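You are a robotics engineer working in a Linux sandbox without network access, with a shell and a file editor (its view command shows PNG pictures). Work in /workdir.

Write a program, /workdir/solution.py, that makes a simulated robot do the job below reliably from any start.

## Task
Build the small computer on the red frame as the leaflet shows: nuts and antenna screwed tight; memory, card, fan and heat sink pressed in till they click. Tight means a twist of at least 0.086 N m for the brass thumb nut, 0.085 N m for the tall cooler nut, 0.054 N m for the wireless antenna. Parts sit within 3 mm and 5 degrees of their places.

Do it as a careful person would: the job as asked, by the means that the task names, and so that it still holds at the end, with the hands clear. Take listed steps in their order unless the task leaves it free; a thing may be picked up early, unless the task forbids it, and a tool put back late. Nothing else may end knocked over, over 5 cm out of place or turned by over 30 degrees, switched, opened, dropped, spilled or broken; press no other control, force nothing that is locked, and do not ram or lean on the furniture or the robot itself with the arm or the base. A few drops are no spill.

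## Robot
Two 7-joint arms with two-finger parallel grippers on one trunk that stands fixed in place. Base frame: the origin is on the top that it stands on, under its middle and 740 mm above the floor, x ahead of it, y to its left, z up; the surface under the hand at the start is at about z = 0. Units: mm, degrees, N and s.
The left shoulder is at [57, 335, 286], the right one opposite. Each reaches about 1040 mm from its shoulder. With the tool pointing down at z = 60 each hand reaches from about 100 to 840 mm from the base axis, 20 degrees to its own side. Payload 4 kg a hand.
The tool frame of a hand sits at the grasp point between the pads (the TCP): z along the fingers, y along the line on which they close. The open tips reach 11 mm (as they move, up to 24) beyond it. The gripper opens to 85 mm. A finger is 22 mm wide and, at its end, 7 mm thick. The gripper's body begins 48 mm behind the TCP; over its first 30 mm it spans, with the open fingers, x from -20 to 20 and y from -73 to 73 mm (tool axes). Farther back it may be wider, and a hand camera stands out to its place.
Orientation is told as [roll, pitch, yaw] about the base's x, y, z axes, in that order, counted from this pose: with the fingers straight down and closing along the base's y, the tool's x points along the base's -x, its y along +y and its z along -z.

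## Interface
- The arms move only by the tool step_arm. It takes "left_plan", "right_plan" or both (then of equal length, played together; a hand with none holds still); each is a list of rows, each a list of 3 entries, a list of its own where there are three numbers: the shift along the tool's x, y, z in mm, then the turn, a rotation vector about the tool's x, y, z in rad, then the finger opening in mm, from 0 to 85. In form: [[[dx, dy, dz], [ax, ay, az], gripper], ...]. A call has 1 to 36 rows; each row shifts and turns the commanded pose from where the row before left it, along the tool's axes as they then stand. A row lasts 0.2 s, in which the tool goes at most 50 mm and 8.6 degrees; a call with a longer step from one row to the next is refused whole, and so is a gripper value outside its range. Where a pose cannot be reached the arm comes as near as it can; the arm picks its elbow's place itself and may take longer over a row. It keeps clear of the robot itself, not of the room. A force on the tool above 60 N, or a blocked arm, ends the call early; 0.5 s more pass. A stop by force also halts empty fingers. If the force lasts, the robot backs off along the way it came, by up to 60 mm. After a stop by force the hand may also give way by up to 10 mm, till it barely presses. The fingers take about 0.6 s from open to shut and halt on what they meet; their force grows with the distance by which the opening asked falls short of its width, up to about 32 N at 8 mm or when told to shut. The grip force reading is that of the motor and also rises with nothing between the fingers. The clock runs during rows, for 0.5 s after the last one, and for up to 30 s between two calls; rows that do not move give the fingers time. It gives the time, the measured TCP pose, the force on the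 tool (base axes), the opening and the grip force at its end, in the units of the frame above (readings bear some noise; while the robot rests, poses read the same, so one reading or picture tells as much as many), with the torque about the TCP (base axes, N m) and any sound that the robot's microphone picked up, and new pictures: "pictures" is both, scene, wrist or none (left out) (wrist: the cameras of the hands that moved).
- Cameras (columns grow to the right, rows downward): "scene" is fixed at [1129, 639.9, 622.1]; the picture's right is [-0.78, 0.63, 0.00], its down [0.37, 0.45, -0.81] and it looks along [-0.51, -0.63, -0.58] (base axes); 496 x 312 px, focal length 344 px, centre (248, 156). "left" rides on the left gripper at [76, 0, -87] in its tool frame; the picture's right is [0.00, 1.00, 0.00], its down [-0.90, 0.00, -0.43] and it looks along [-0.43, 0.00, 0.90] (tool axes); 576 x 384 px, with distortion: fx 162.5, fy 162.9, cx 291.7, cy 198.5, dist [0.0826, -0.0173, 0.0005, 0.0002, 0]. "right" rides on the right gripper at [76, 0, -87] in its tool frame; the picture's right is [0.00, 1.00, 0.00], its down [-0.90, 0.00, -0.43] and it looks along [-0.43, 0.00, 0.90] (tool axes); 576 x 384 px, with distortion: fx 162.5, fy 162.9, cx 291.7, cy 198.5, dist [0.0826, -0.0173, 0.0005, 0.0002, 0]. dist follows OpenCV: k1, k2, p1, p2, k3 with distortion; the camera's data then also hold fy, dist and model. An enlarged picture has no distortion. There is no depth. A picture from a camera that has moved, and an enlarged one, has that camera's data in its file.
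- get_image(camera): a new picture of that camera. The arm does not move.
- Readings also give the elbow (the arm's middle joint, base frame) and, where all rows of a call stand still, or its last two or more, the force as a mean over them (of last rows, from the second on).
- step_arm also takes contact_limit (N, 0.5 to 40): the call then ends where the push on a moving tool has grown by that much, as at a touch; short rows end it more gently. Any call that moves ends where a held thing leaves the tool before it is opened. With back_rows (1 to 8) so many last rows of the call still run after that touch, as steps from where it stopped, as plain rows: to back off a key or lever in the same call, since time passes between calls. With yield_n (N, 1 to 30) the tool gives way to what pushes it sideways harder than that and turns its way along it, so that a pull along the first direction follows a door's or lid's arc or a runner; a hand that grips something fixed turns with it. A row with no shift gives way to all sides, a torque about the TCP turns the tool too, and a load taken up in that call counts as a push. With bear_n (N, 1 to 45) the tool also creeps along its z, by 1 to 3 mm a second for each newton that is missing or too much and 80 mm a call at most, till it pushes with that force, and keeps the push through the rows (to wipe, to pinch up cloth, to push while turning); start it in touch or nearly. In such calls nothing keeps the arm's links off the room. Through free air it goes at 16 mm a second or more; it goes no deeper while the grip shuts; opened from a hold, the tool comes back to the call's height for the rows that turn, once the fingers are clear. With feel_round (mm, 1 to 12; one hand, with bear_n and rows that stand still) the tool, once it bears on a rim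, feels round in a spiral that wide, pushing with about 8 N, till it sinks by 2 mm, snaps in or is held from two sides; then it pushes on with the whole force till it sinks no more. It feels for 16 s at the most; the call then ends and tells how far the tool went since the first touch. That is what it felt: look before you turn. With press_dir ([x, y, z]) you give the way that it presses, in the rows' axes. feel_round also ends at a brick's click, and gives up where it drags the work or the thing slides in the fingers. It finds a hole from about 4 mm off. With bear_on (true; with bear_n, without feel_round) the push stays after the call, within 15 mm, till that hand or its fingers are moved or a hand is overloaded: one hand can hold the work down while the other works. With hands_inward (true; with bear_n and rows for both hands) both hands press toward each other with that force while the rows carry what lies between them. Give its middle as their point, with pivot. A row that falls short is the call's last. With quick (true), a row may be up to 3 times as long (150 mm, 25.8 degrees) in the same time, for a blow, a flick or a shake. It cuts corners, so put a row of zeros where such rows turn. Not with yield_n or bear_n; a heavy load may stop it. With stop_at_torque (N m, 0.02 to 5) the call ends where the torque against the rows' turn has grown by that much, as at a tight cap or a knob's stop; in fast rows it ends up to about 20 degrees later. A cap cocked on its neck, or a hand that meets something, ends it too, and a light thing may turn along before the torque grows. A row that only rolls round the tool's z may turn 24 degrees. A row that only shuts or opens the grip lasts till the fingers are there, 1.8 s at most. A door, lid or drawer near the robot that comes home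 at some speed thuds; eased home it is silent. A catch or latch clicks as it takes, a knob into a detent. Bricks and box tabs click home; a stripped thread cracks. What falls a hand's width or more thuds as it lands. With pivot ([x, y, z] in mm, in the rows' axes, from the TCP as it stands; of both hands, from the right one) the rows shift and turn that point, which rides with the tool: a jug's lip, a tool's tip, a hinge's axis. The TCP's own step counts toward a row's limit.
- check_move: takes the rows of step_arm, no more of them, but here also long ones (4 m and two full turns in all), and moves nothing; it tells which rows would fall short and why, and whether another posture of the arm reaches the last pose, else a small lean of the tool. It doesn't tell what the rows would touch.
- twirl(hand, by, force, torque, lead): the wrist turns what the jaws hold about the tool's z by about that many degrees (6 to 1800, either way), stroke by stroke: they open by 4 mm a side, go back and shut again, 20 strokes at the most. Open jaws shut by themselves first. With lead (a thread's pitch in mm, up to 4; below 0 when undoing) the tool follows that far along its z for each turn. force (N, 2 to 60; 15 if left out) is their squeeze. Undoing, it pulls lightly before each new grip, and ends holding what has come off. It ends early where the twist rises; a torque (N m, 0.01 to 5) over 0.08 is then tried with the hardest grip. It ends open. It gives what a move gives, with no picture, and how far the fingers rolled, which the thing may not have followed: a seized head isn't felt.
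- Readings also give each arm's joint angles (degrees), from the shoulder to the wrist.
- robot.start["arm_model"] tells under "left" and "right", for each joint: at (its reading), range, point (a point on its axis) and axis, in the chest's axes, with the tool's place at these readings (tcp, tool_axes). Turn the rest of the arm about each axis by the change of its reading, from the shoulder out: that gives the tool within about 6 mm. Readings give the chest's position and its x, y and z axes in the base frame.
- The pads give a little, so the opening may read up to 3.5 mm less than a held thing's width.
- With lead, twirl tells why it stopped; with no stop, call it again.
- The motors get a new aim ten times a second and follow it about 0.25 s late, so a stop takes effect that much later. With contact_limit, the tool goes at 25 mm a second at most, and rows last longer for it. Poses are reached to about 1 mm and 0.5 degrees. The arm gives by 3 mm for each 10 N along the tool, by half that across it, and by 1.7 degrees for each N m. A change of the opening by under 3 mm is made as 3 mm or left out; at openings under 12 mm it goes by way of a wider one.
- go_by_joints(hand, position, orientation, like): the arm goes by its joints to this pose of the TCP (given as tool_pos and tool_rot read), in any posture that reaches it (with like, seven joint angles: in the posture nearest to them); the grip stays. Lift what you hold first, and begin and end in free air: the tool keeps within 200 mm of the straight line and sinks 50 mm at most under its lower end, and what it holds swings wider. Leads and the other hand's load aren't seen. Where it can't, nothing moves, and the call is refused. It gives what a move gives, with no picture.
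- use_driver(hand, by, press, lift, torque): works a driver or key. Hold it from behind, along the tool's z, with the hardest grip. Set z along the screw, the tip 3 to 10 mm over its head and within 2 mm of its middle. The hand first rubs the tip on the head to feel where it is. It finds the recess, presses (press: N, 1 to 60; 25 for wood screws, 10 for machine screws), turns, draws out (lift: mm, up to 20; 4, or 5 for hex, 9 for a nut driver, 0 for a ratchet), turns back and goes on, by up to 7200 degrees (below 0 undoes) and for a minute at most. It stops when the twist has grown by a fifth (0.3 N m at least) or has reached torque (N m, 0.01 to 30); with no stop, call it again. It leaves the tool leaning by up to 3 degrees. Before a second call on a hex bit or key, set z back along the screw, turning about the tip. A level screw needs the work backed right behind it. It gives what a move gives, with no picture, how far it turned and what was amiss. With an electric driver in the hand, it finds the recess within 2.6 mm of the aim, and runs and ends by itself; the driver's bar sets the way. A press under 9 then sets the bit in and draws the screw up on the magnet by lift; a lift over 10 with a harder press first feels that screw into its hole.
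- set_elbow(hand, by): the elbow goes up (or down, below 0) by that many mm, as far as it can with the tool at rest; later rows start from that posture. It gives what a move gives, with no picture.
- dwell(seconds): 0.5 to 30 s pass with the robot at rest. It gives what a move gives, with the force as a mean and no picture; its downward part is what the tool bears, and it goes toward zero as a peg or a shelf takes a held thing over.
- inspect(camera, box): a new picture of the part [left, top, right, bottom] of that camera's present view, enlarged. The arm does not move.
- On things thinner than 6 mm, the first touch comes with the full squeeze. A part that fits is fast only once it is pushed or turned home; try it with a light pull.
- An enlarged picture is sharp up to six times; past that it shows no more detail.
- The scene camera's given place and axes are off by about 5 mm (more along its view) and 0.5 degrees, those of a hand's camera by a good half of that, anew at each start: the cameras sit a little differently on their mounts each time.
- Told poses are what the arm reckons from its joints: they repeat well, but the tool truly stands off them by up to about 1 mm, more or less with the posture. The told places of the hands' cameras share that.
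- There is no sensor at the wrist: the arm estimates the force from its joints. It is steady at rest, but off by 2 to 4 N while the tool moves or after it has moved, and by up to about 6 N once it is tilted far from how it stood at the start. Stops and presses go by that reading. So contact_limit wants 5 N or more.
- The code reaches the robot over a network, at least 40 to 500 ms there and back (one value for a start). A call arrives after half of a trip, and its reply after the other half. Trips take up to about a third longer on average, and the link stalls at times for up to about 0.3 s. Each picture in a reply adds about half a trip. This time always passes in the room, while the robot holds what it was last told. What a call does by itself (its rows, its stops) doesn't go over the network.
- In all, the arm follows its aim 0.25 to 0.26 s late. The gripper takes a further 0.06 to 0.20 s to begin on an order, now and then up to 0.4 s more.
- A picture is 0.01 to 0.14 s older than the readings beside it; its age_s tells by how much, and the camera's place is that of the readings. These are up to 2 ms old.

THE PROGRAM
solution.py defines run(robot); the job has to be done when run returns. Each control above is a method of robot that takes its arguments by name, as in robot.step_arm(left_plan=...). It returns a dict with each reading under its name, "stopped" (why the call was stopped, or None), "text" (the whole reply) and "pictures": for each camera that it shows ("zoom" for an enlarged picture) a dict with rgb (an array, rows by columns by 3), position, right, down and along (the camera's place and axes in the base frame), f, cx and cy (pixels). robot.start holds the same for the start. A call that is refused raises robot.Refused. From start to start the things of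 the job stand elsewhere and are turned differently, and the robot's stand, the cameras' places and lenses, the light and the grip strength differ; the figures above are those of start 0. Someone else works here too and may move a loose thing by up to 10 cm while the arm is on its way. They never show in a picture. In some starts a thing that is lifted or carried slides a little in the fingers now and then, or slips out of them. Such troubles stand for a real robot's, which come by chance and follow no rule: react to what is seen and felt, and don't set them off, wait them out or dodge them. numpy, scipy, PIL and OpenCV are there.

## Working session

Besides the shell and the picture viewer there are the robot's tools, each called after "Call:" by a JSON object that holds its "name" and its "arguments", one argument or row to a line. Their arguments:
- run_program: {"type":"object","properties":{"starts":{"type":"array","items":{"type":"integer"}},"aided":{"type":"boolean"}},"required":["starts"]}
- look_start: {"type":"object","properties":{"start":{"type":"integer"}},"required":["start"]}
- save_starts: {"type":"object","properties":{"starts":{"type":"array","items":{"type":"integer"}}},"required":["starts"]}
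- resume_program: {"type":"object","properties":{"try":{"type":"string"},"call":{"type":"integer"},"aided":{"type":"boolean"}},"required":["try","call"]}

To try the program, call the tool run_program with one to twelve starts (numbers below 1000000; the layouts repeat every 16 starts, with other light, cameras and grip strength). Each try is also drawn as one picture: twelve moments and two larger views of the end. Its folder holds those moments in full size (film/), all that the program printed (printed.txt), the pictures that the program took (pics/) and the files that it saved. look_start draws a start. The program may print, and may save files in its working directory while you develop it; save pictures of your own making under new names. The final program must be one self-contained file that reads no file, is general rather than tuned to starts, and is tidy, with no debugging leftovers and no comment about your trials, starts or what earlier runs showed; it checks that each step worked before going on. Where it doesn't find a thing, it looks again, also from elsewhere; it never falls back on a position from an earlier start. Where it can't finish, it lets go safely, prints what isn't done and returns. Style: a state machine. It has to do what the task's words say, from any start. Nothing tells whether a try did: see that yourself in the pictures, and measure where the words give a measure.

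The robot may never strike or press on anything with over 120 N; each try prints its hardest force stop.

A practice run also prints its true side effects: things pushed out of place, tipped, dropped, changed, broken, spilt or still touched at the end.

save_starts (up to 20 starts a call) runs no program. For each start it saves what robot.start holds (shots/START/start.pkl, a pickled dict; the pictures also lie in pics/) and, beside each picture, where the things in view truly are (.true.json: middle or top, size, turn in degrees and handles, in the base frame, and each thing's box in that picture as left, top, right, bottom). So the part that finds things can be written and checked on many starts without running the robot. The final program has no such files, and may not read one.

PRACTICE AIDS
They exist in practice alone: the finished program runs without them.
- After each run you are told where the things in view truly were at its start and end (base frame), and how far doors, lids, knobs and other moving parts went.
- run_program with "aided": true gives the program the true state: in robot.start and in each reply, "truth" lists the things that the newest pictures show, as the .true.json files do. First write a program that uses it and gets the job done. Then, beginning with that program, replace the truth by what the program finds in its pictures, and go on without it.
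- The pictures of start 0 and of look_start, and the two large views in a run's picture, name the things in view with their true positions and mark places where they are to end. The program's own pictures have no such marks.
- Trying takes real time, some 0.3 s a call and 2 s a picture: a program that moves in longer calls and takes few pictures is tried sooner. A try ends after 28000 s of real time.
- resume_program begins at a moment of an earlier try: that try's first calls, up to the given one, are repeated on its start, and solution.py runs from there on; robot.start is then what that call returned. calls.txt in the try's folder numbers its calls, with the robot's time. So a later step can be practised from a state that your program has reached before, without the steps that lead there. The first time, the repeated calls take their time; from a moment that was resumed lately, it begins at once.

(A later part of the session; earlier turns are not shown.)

View /workdir/v/a.png

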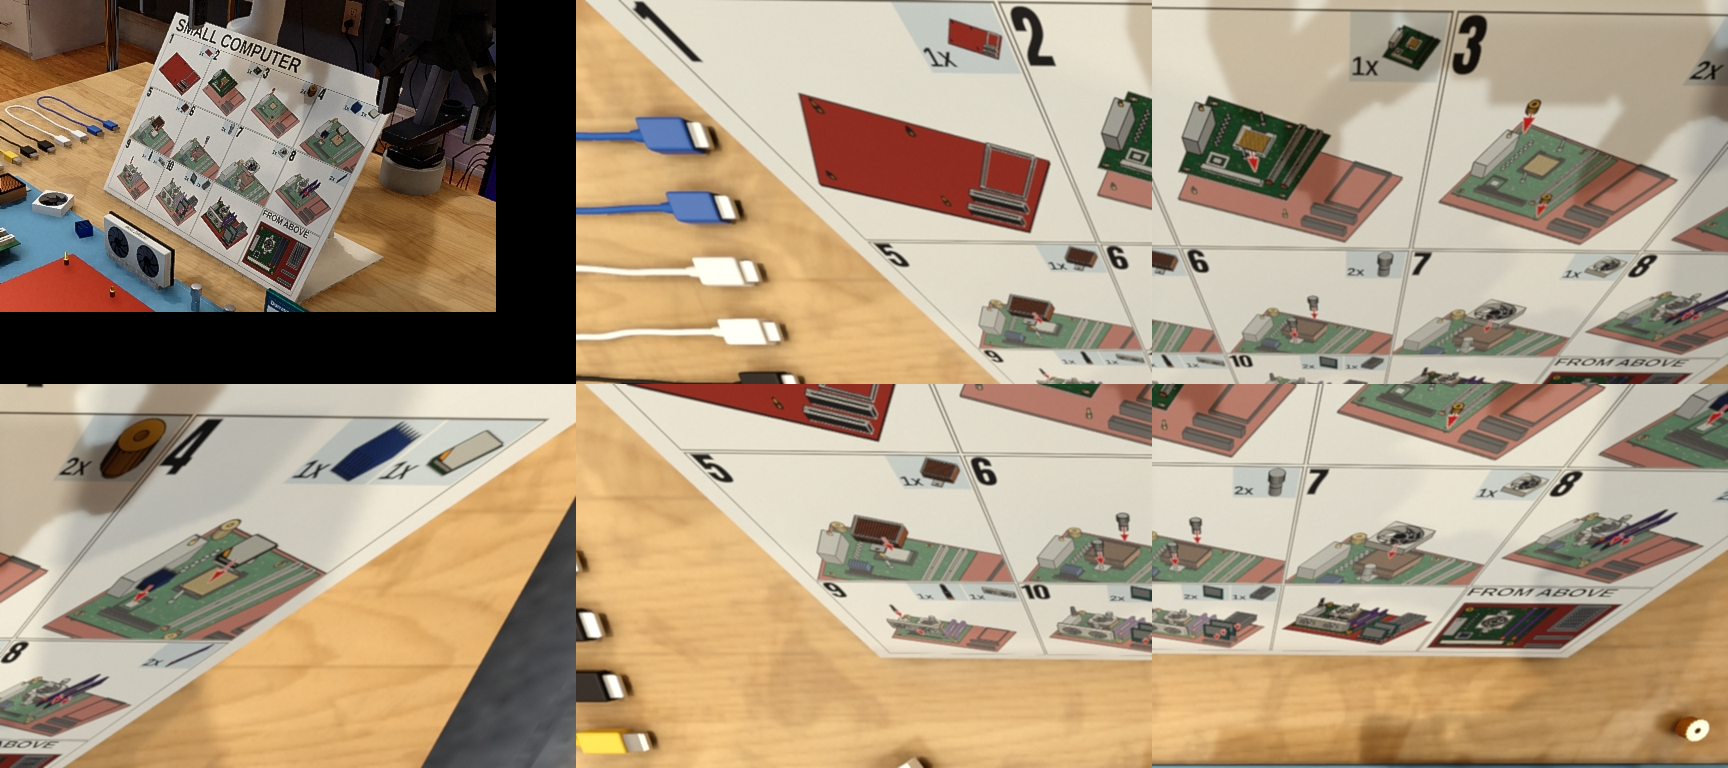

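View /workdir/runs/002_start0/film.png

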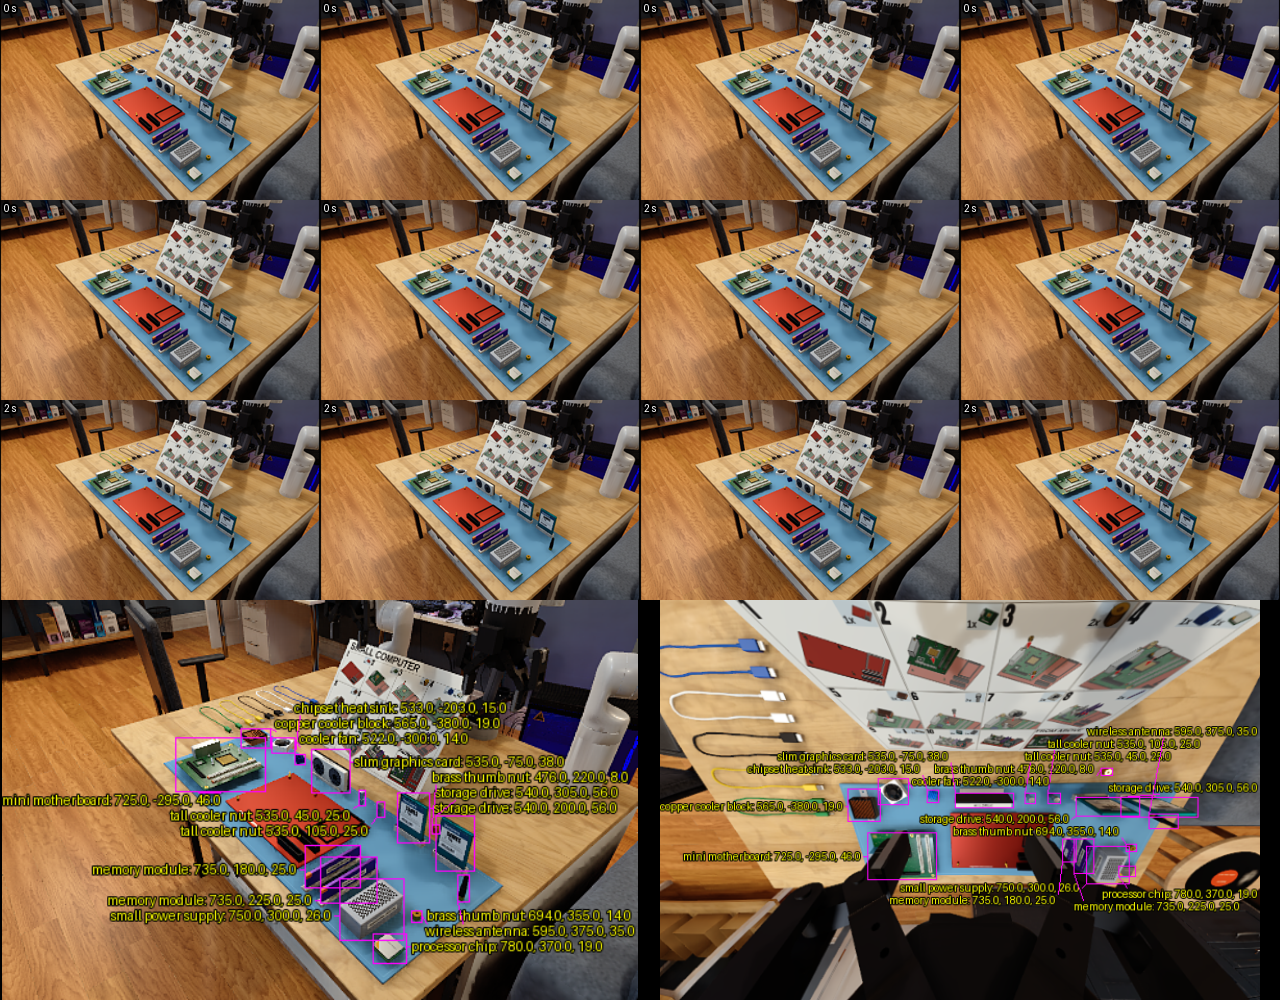

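```bash
cd /workdir; cat > lib0.py <<'EOF'
import numpy as np, cv2, time
from scipy.spatial.transform import Rotation as Rot
R0=np.diag([-1.,1.,-1.])
def rpy(r,p,y): return Rot.from_euler('xyz',[r,p,y],degrees=True).as_matrix()@R0
def to_rpy(R): return Rot.from_matrix(R@R0).as_euler('xyz',degrees=True)
def rotv(v): return Rot.from_rotvec(v).as_matrix()
def Rz(d): return rotv([0,0,np.radians(d)])
def Ry(d): return rotv([0,np.radians(d),0])
def Rx(d): return rotv([np.radians(d),0,0])
class Bot:
    def __init__(s,robot):
        s.r=robot; s.last=robot.start; s.g={h:min(85,robot.start[h+'_grip_width']) for h in('left','right')}
    def pose(s,h): return np.array(s.last[h+'_tool_pos'],float), rpy(*s.last[h+'_tool_rot'])
    def call(s,name,**k):
        r=getattr(s.r,name)(**k)
        if 'left_tool_pos' in r or 'right_tool_pos' in r: s.last={**s.last,**r}
        return r
    def rows(s,h,way,step=40,ang=8):
        p,R=s.pose(h); rows=[]
        for (q,Q,g) in way:
            q=np.array(q,float); rv=Rot.from_matrix(R.T@Q).as_rotvec()
            n=max(1,int(np.ceil(max(np.linalg.norm(q-p)/step,np.degrees(np.linalg.norm(rv))/ang))))
            for i in range(n):
                Ri=R@rotv(rv*i/n)
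                rows.append([list(Ri.T@(q-p)/n),list(rv/n),float(g)])
            p,R=q,Q
        return rows
    def go(s,h,way,step=40,ang=8,**k):
        rows=s.rows(h,way,step,ang)
        for i in range(0,len(rows),36):
            r=s.call('step_arm',**{h+'_plan':rows[i:i+36]},**k)
            if r['stopped']: print('STOP',r['stopped']); break
        s.g[h]=way[-1][2]
        p,R=s.pose(h)
        print(h,'t',r['time'],'at',p,np.round(to_rpy(R),1),'err',np.round(p-way[-1][0],1),round(np.degrees(np.linalg.norm(Rot.from_matrix(R.T@way[-1][1]).as_rotvec())),2),'F',r[h+'_force'],'J',r[h+'_joint angles'])
        return r
def proj(pic,P):
    P=np.atleast_2d(P)-pic['position']
    x=P@pic['right']/(P@pic['along']); y=P@pic['down']/(P@pic['along'])
    if 'dist' in pic:
        k1,k2,p1,p2,k3=pic['dist']; r2=x*x+y*y; a=1+k1*r2+k2*r2*r2+k3*r2**3
        x,y=x*a+2*p1*x*y+p2*(r2+2*x*x), y*a+p1*(r2+2*y*y)+2*p2*x*y
    return np.stack([pic['cx']+pic['f']*x,pic['cy']+pic.get('fy',pic['f'])*y],-1)
def zoom_at(b,cam,pic,P,z):
    u,v=proj(pic,P)[0]; H,W=pic['rgb'].shape[:2]; w,h=W/z/2,H/z/2
    u=np.clip(u,w,W-w); v=np.clip(v,h,H-h)
    return b.r.inspect(camera=cam,box=[int(u-w),int(v-h),int(u+w),int(v+h)])['pictures']['zoom']
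EOF
cat > solution.py <<'EOF'
import sys; sys.path.insert(0,'/workdir')
from lib0 import *
def run(robot):
    b=Bot(robot)
    r=b.go('right',[([620,-30,330],rpy(0,0,-90),85),([620,-30,280],rpy(0,0,-179),85),([560,-30,230],Ry(35)@rpy(0,0,-179),85)])
    print(r['text'])
    r=robot.get_image(camera='right'); print(r['text'])
    for j in range(3):
        for i in range(4):
            pass
    for box in ([150,100,300,200],[280,100,430,200],[150,180,300,280],[280,180,430,280]):
        robot.inspect(camera='right',box=box)
EOF
```

```text
(no output)
```

Call:
{"name": "run_program", "arguments": {
  "starts": [0]
}}

```text
start 0: the program ran to its end; ended at 8 s after 6 calls; force stops 0; side effects: none; picture: runs/003_start0/film.png
truly, at the start (base frame, mm): small power supply middle [750.0, 300.0, 26.0], turned 90.0 degrees; mini motherboard middle [725.0, -295.0, 46.0], turned 90.0 degrees; processor chip middle [780.0, 370.0, 19.0], turned 90.0 degrees; copper cooler block middle [565.0, -380.0, 19.0], turned 90.0 degrees; storage drive middle [540.0, 200.0, 56.0], turned 90.0 degrees; storage drive middle [540.0, 305.0, 56.0], turned 90.0 degrees; brass thumb nut middle [476.0, 220.0, 8.0], turned 112.0 degrees; brass thumb nut middle [694.0, 355.0, 14.0], turned 140.0 degrees; tall cooler nut middle [535.0, 45.0, 25.0], turned 90.0 degrees; tall cooler nut middle [535.0, 105.0, 25.0], turned 90.0 degrees; memory module middle [735.0, 180.0, 25.0], turned 90.0 degrees; memory module middle [735.0, 225.0, 25.0], turned 90.0 degrees; cooler fan middle [522.0, -300.0, 14.0], turned 119.0 degrees; chipset heat sink middle [533.0, -203.0, 15.0], turned 71.0 degrees; slim graphics card middle [535.0, -75.0, 38.0], turned 90.0 degrees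; wireless antenna middle [595.0, 375.0, 35.0], turned 90.0 degrees
truly, at the end (base frame, mm): small power supply middle [750.0, 300.0, 26.0], turned 90.0 degrees; mini motherboard middle [725.0, -295.0, 46.0], turned 90.0 degrees; processor chip middle [780.0, 370.0, 19.0], turned 90.0 degrees; copper cooler block middle [565.0, -380.0, 19.0], turned 90.0 degrees; storage drive middle [540.0, 200.0, 56.0], turned 90.0 degrees; storage drive middle [540.0, 305.0, 56.0], turned 90.0 degrees; brass thumb nut middle [476.0, 220.0, 8.0], turned 112.0 degrees; brass thumb nut middle [694.0, 355.0, 14.0], turned 140.0 degrees; tall cooler nut middle [535.0, 45.0, 25.0], turned 90.0 degrees; tall cooler nut middle [535.0, 105.0, 25.0], turned 90.0 degrees; memory module middle [735.0, 180.0, 25.0], turned 90.0 degrees; memory module middle [735.0, 225.0, 25.0], turned 90.0 degrees; cooler fan middle [522.0, -300.0, 14.0], turned 119.0 degrees; chipset heat sink middle [533.0, -203.0, 15.0], turned 71.0 degrees; slim graphics card middle [535.0, -75.0, 38.0], turned 90.0 degrees; wireless antenna middle [595.0, 375.0, 35.0], turned 90.0 degrees
right t 6.2 at [595.  -30.  258.8] [  -0.2  -13.8 -179.1] err [35.   0.  28.8] 21.2 F [0.7, 0.1, 3.2] J [25.5, 63.7, -7.4, 10.5, 0.0, 118.1, -28.7]
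time: 6.2
left_tool_pos: [469.9, 273.1, 329.5]
left_tool_rot: [0.0, -0.1, 0.0]
left_force: [0.1, -0.5, 0.4]
left_ft_torque: [0.06, 0.0, -0.03]
left_grip_width: 85.3
left_finger_force: 0.1
left_joint angles: [-32.0, 24.0, -59.9, 84.3, 20.8, 83.5, 152.0]
left_elbow: [196.9, 424.8, 671.9]
right_tool_pos: [595.0, -30.0, 258.8]
right_tool_rot: [-0.2, -13.8, -179.1]
right_force: [0.7, 0.1, 3.2]
right_ft_torque: [0.12, -0.03, 0.01]
right_grip_width: 85.3
right_finger_force: 0.1
right_joint angles: [25.5, 63.7, -7.4, 10.5, 0.0, 118.1, -28.7]
right_elbow: [402.0, -172.9, 473.0]
right hand out of reach, approached as far as the arm can: row 27 (row 27: joint 6 at its end (1 is at the shoulder); short by 14.0 mm and 7.0 degrees)
right joints allow a turn about the tool's z of: [150.0, -200.0]
chest position: [0.2, 0.2, 285.6]
chest axes: [[1.0, 0.0, 0.0], [0.0, 1.0, 0.0], [0.0, 0.0, 1.0]]
taken
```

```bash
cd /workdir; cat > mont.py <<'EOF'
import sys,glob
from PIL import Image
# usage: mont.py out cols scale files...
out,cols,sc=sys.argv[1],int(sys.argv[2]),float(sys.argv[3]); fs=sys.argv[4:]
ims=[Image.open(f).convert('RGB') for f in fs]
w=int(max(i.width for i in ims)*sc); h=int(max(i.height for i in ims)*sc)
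W=Image.new('RGB',(w*cols,h*((len(ims)+cols-1)//cols)))
from PIL import ImageDraw
for i,im in enumerate(ims):
    im=im.resize((int(im.width*sc),int(im.height*sc)),Image.LANCZOS)
    ImageDraw.Draw(im).text((2,2),fs[i].split('/')[-1][:-4],fill=(255,255,0))
    W.paste(im,(w*(i%cols),h*(i//cols)))
W.save(out)
EOF
ls runs/003_start0/pics/*.png; python3 mont.py v/a.png 3 1 runs/003_start0/pics/00[1-9]*.png
```

```text
runs/003_start0/pics/000_left.png
runs/003_start0/pics/000_right.png
runs/003_start0/pics/000_scene.png
runs/003_start0/pics/003_right.png
runs/003_start0/pics/004_zoom.png
runs/003_start0/pics/005_zoom.png
runs/003_start0/pics/006_zoom.png
runs/003_start0/pics/007_zoom.png
```

View /workdir/v/a.png

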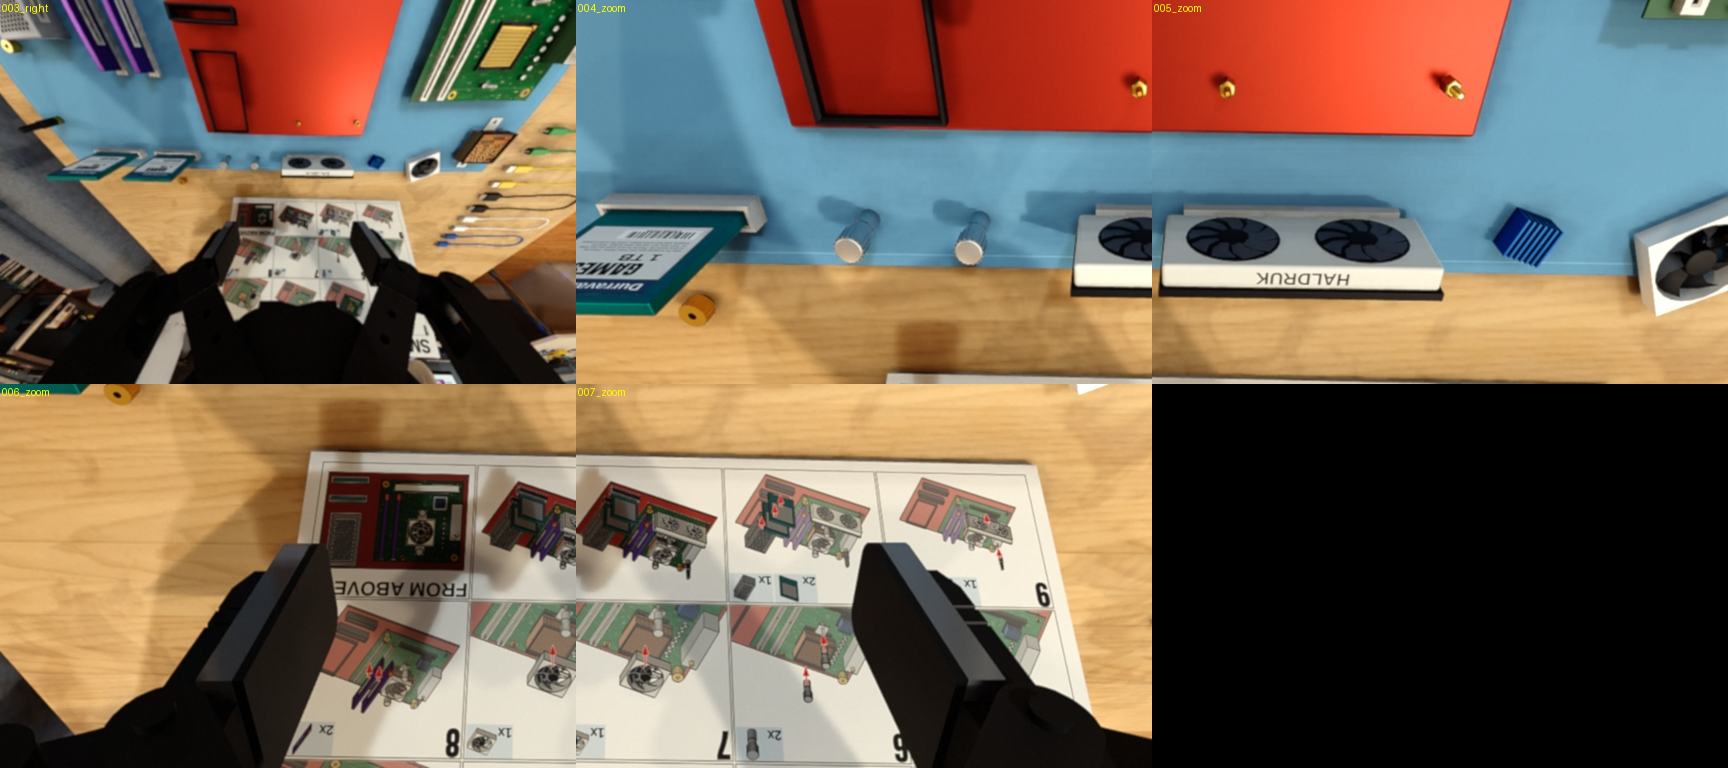

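```bash
cd /workdir; cat > dev.py <<'EOF'
import json,numpy as np,cv2
from PIL import Image
def load(f):
    f=f[:-4] if f.endswith('.png') else f
    d=json.load(open(f+'.json'))
    p={k:(np.array(v) if isinstance(v,list) else v) for k,v in d.items()}
    p['rgb']=np.array(Image.open(f+'.png').convert('RGB'))
    return p
def ray(p,u,v):
    x=(u-p['cx'])/p['f']; y=(v-p['cy'])/p.get('fy',p['f'])
    if 'dist' in p:
        x,y=cv2.undistortPointsIter(np.array([[[x,y]]],float),np.eye(3),p['dist'],None,None,(3,50,1e-9))[0,0]
    d=p['along']+x*p['right']+y*p['down']; return d/np.linalg.norm(d)
def onz(p,u,v,z):
    d=ray(p,u,v); return p['position']+d*(z-p['position'][2])/d[2]
def tri(obs):
    A=np.zeros((3,3));b=np.zeros(3)
    for p,u,v in obs:
        d=ray(p,u,v);M=np.eye(3)-np.outer(d,d);A+=M;b+=M@p['position']
    return np.linalg.solve(A,b)
from lib0 import proj
def rect(p,o,ex,ey,w,h,s):
    X,Y=np.meshgrid((np.arange(int(w*s))+.5)/s,(np.arange(int(h*s))+.5)/s)
    P=np.array(o)+X[...,None]*np.array(ex)+Y[...,None]*np.array(ey)
    uv=proj(p,P.reshape(-1,3)).reshape(X.shape+(2,)).astype(np.float32)-0.5
    return cv2.remap(p['rgb'],uv[...,0],uv[...,1],cv2.INTER_CUBIC)
EOF
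python3 -c "
from dev import *
s=load('shots/0/pics/000_scene')
print(onz(s,722/3,320/3,2),onz(s,977/3,463/3,2))
z=load('runs/003_start0/pics/006_zoom'); z2=load('runs/003_start0/pics/007_zoom')
print(onz(z,311,68,2),onz(z2,1035-576,79,2))
print(tri([(z,311,68),(s,977/3,463/3)]),tri([(z2,1035-576,79),(s,722/3,320/3)]))
d=ray(s,815/3,90/3)
for y in (-180,-190,-200,-210): print(s['position']+d*(y-s['position'][1])/d[1])
"
```

```text
[ 401.85950157 -304.75765133    2.        ] [391.83019109 112.84064037   2.        ]
[425.57680004 115.77224699   2.        ] [ 423.38288034 -299.35923061    2.        ]
[413.64919181 120.1145032    5.47525337] [ 421.76458141 -290.87947819   10.69493901]
[ 370.08595223 -180.          312.40639198]
[ 360.82977407 -190.          308.62918002]
[ 351.5735959  -200.          304.85196807]
[ 342.31741774 -210.          301.07475612]
```

```bash
cd /workdir; cat > solution.py <<'EOF'
import sys; sys.path.insert(0,'/workdir')
from lib0 import *
import lib0, pickle
def run(robot):
    b=Bot(robot)
    out=[]
    def P(i,j): 
        s=297*(1-(0.12+0.88*(j+.5)/3))
        return np.array([420-s*.5,-300+420*(i+.5)/4,s*.866+3])
    b.go('left',[([470,450,330],rpy(0,0,0),85)])
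    b.go('right',[([520,-120,330],rpy(0,0,-90),85)])
    for i in range(4):
        y=P(i,0)[1]
        b.go('right',[([500,y-40,170],Ry(12)@rpy(0,0,-90),85)])
        pic=robot.get_image(camera='right')['pictures']['right']
        for j in range(3):
            out.append(zoom_at(b,'right',pic,P(i,j),2.5))
    pickle.dump(out,open('leaf.pkl','wb'))
EOF
```

```text
(no output)
```

Call:
{"name": "run_program", "arguments": {
  "starts": [0],
  "aided": true
}}

```text
start 0: the program ran to its end; ended at 17 s after 22 calls; force stops 0; side effects: none; picture: runs/004_start0/film.png
truly, at the start (base frame, mm): small power supply middle [750.0, 300.0, 26.0], turned 90.0 degrees; mini motherboard middle [725.0, -295.0, 46.0], turned 90.0 degrees; processor chip middle [780.0, 370.0, 19.0], turned 90.0 degrees; copper cooler block middle [565.0, -380.0, 19.0], turned 90.0 degrees; storage drive middle [540.0, 200.0, 56.0], turned 90.0 degrees; storage drive middle [540.0, 305.0, 56.0], turned 90.0 degrees; brass thumb nut middle [476.0, 220.0, 8.0], turned 112.0 degrees; brass thumb nut middle [694.0, 355.0, 14.0], turned 140.0 degrees; tall cooler nut middle [535.0, 45.0, 25.0], turned 90.0 degrees; tall cooler nut middle [535.0, 105.0, 25.0], turned 90.0 degrees; memory module middle [735.0, 180.0, 25.0], turned 90.0 degrees; memory module middle [735.0, 225.0, 25.0], turned 90.0 degrees; cooler fan middle [522.0, -300.0, 14.0], turned 119.0 degrees; chipset heat sink middle [533.0, -203.0, 15.0], turned 71.0 degrees; slim graphics card middle [535.0, -75.0, 38.0], turned 90.0 degrees; wireless antenna middle [595.0, 375.0, 35.0], turned 90.0 degrees
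truly, at the end (base frame, mm): small power supply middle [750.0, 300.0, 26.0], turned 90.0 degrees; mini motherboard middle [725.0, -295.0, 46.0], turned 90.0 degrees; processor chip middle [780.0, 370.0, 19.0], turned 90.0 degrees; copper cooler block middle [565.0, -380.0, 19.0], turned 90.0 degrees; storage drive middle [540.0, 200.0, 56.0], turned 90.0 degrees; storage drive middle [540.0, 305.0, 56.0], turned 90.0 degrees; brass thumb nut middle [476.0, 220.0, 8.0], turned 112.0 degrees; brass thumb nut middle [694.0, 355.0, 14.0], turned 140.0 degrees; tall cooler nut middle [535.0, 45.0, 25.0], turned 90.0 degrees; tall cooler nut middle [535.0, 105.0, 25.0], turned 90.0 degrees; memory module middle [735.0, 180.0, 25.0], turned 90.0 degrees; memory module middle [735.0, 225.0, 25.0], turned 90.0 degrees; cooler fan middle [522.0, -300.0, 14.0], turned 119.0 degrees; chipset heat sink middle [533.0, -203.0, 15.0], turned 71.0 degrees; slim graphics card middle [535.0, -75.0, 38.0], turned 90.0 degrees; wireless antenna middle [595.0, 375.0, 35.0], turned 90.0 degrees
left t 2.4 at [470.1 449.9 330.5] [ 0.  -0.1  0. ] err [ 0.1 -0.1  0.5] 0.1 F [0.1, 1.4, 0.6] J [-57.6, 29.6, -68.1, 81.7, 27.4, 86.7, 170.7]
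right t 5.5 at [ 519.6 -120.4  329.6] [ -0.2  -0.1 -90.1] err [-0.4 -0.4 -0.4] 0.25 F [1.0, 0.8, 2.5] J [18.7, 27.8, -10.1, 66.3, 4.7, 86.5, 62.0]
right t 7.4 at [ 501.  -287.3  169.8] [-11.7   0.2 -89.7] err [ 1.   0.2 -0.2] 0.47 F [-0.1, 0.8, 0.9] J [-0.8, 34.5, -8.7, 86.6, 3.6, 70.8, 81.8]
right t 9.9 at [ 501.2 -181.6  169.7] [-12.   -0.4 -90.3] err [ 1.2  0.9 -0.3] 0.5 F [1.5, -0.5, 2.3] J [11.3, 37.1, -8.6, 81.8, 1.8, 72.9, 70.3]
right t 12.7 at [498.9 -78.1 170.4] [-12.1   0.3 -89.9] err [-1.1 -0.6  0.4] 0.33 F [0.4, -1.5, 1.4] J [20.9, 41.7, -10.2, 73.1, 0.7, 76.2, 60.7]
right t 15.4 at [500.6  27.7 170.9] [-12.    0.  -89.9] err [0.6 0.2 0.9] 0.1 F [1.7, 1.2, 2.4] J [30.7, 49.6, -10.4, 57.1, 0.5, 83.3, 51.8]
```

```bash
cd /workdir; ls runs/004_start0; python3 -c "
from dev import *
import glob
fs=sorted(glob.glob('runs/004_start0/pics/*zoom.png'))
def P(i,j): 
    s=297*(1-(0.12+0.88*(j+.5)/3))
    return np.array([420-s*.5,-300+420*(i+.5)/4,s*.866+3])
W=Image.new('RGB',(500*4,450*3))
for k,f in enumerate(fs):
    i,j=k//3,k%3
    ex=np.array([0,1,0.]);ey=np.array([.5,0,-.866])
    im=rect(load(f),P(i,j)-62.5*ex-56*ey,ex,ey,125,112.5,4)
    W.paste(Image.fromarray(im),(500*i,450*j))
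W.save('v/a.png')
"
```

```text
calls.txt
film
film.png
leaf.pkl
pics
printed.txt
solution.py
```

View /workdir/v/a.png

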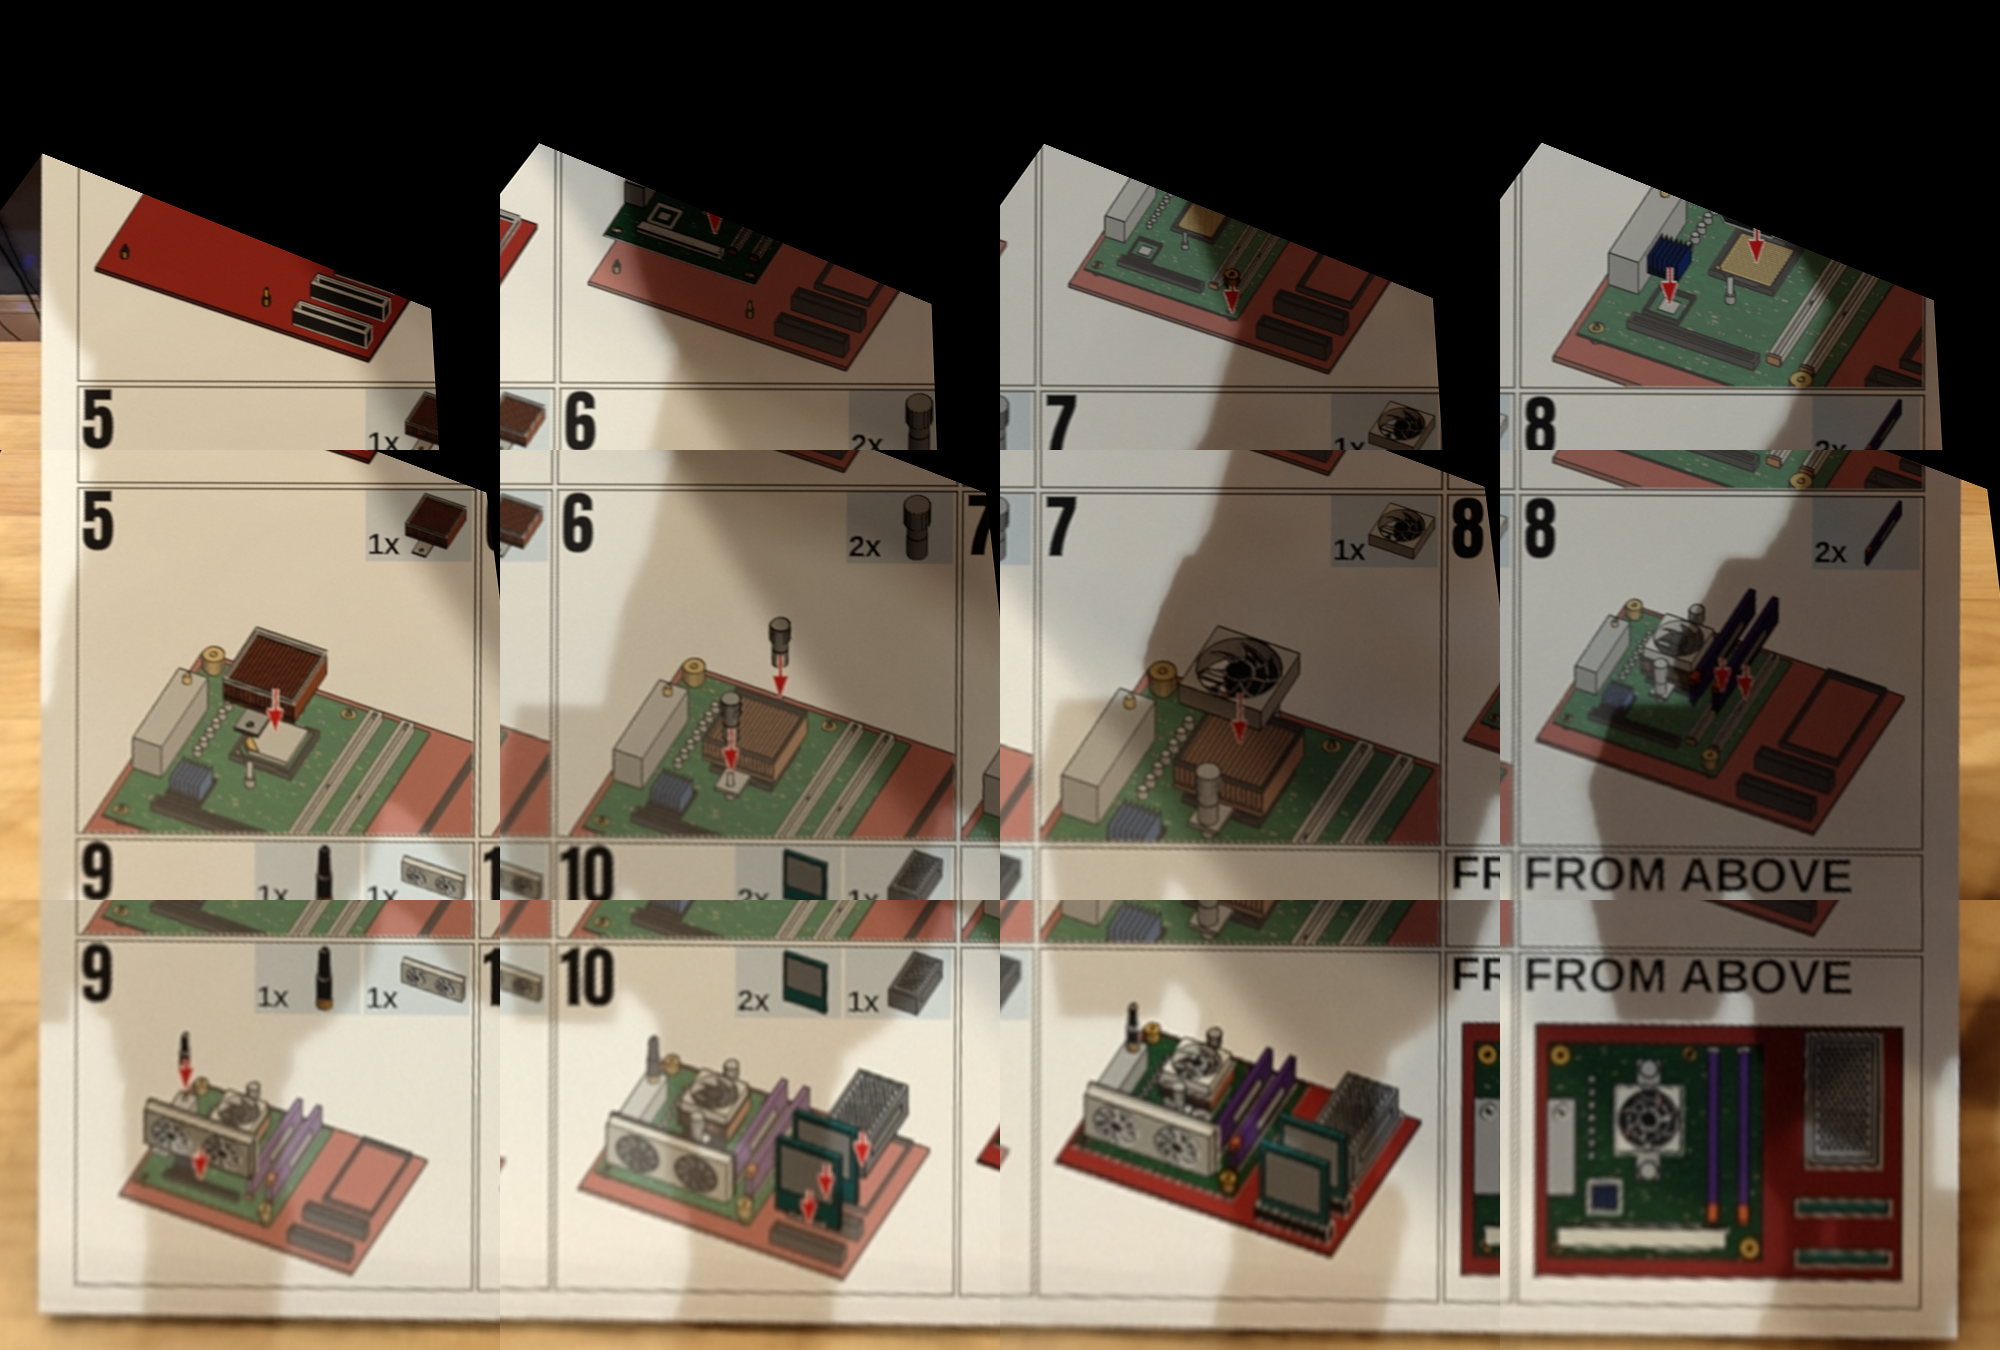

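```bash
cd /workdir; cat >> lib0.py <<'EOF'
CAM=np.array([76,0,-87.])
def campic(b,h):
    p,R=b.pose(h); s=b.r.start['pictures'][h]
    d=dict(s); d['position']=p+R@CAM; d['right']=R@[0,1,0]; d['down']=R@[-.9034,0,-.4288]; d['along']=R@[-.4288,0,.9034]
    return d
def snap(b,h,P,z):
    return zoom_at(b,h,campic(b,h),np.array(P,float),z)
EOF
sed -i 's/^        print(h,.t.,r\[.time.\]/        if VERB: print(h,"t",r["time"]/' lib0.py; echo "VERB=False" >> lib0.py
cat > solution.py <<'EOF'
import sys; sys.path.insert(0,'/workdir')
from lib0 import *
def run(robot):
    b=Bot(robot)
    b.go('left',[([470,450,330],rpy(0,0,0),85)])
    b.go('right',[([600,-200,330],rpy(0,0,-90),85)])
    Q=rpy(0,0,-90)
    def top(h,Q,x,y,z,pts):
        c=Q@CAM
        b.go(h,[([x-c[0],y-c[1],z],Q,85)])
        for P,zz in pts: snap(b,h,P,zz)
    # board from above
    top('right',Q,725,-295,150,[([725,-295,28],2),([685,-335,28],4),([765,-335,28],4),([685,-255,28],4),([765,-255,28],4)])
    top('right',Q,565,-380,100,[([565,-380,20],4)])
    top('right',Q,522,-300,100,[([522,-300,20],6),([565,-380,20],4)])
    top('right',Q,533,-203,100,[([533,-203,20],6),([522,-300,20],6)])
    top('right',Q,535,-75,110,[([535,-75,40],2.5),([533,-203,20],6)])
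    top('right',Q,640,-75,110,[([535,-75,40],3)])
    top('right',Q,725,-80,130,[([725,-80,10],1.7),([725,-295,20],4)])
    top('right',Q,725,50,130,[([725,50,10],1.7),([780,70,20],4),([535,45,25],6)])
    b.go('right',[([600,-300,300],Q,85)])
    Q=rpy(0,0,90)
    b.go('left',[([600,350,300],Q,85)])
    top('left',Q,735,200,130,[([735,200,20],3),([750,300,25],4),([780,370,15],6)])
    top('left',Q,780,370,110,[([780,370,15],6),([694,355,15],6),([750,300,25],4)])
    top('left',Q,735,90,130,[([735,190,20],3)])
    top('left',Q,640,300,140,[([540,305,50],2.5),([595,375,30],5)])
    top('left',Q,540,250,140,[([540,305,50],3),([535,105,25],6),([476,220,8],6)])
EOF
```

```text
(no output)
```

Call:
{"name": "run_program", "arguments": {
  "starts": [0],
  "aided": true
}}

```text
start 0: the program ran to its end; ended at 51 s after 47 calls; force stops 0; side effects: none; picture: runs/005_start0/film.png
truly, at the start (base frame, mm): small power supply middle [750.0, 300.0, 26.0], turned 90.0 degrees; mini motherboard middle [725.0, -295.0, 46.0], turned 90.0 degrees; processor chip middle [780.0, 370.0, 19.0], turned 90.0 degrees; copper cooler block middle [565.0, -380.0, 19.0], turned 90.0 degrees; storage drive middle [540.0, 200.0, 56.0], turned 90.0 degrees; storage drive middle [540.0, 305.0, 56.0], turned 90.0 degrees; brass thumb nut middle [476.0, 220.0, 8.0], turned 112.0 degrees; brass thumb nut middle [694.0, 355.0, 14.0], turned 140.0 degrees; tall cooler nut middle [535.0, 45.0, 25.0], turned 90.0 degrees; tall cooler nut middle [535.0, 105.0, 25.0], turned 90.0 degrees; memory module middle [735.0, 180.0, 25.0], turned 90.0 degrees; memory module middle [735.0, 225.0, 25.0], turned 90.0 degrees; cooler fan middle [522.0, -300.0, 14.0], turned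 119.0 degrees; chipset heat sink middle [533.0, -203.0, 15.0], turned 71.0 degrees; slim graphics card middle [535.0, -75.0, 38.0], turned 90.0 degrees; wireless antenna middle [595.0, 375.0, 35.0], turned 90.0 degrees
truly, at the end (base frame, mm): small power supply middle [750.0, 300.0, 26.0], turned 90.0 degrees; mini motherboard middle [725.0, -295.0, 46.0], turned 90.0 degrees; processor chip middle [780.0, 370.0, 19.0], turned 90.0 degrees; copper cooler block middle [565.0, -380.0, 19.0], turned 90.0 degrees; storage drive middle [540.0, 200.0, 56.0], turned 90.0 degrees; storage drive middle [540.0, 305.0, 56.0], turned 90.0 degrees; brass thumb nut middle [476.0, 220.0, 8.0], turned 112.0 degrees; brass thumb nut middle [694.0, 355.0, 14.0], turned 140.0 degrees; tall cooler nut middle [535.0, 45.0, 25.0], turned 90.0 degrees; tall cooler nut middle [535.0, 105.0, 25.0], turned 90.0 degrees; memory module middle [735.0, 180.0, 25.0], turned 90.0 degrees; memory module middle [735.0, 225.0, 25.0], turned 90.0 degrees; cooler fan middle [522.0, -300.0, 14.0], turned 119.0 degrees; chipset heat sink middle [533.0, -203.0, 15.0], turned 71.0 degrees; slim graphics card middle [535.0, -75.0, 38.0], turned 90.0 degrees; wireless antenna middle [595.0, 375.0, 35.0], turned 90.0 degrees
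```

```bash
cd /workdir; d=$(ls -d runs/*|tail -1); fs=($d/pics/*zoom.png); python3 mont.py v/a.png 3 1 ${fs[@]:0:9};  python3 mont.py v/b.png 3 1 ${fs[@]:9:9}; python3 mont.py v/c.png 3 1 ${fs[@]:18:12}
```

```text
(no output)
```

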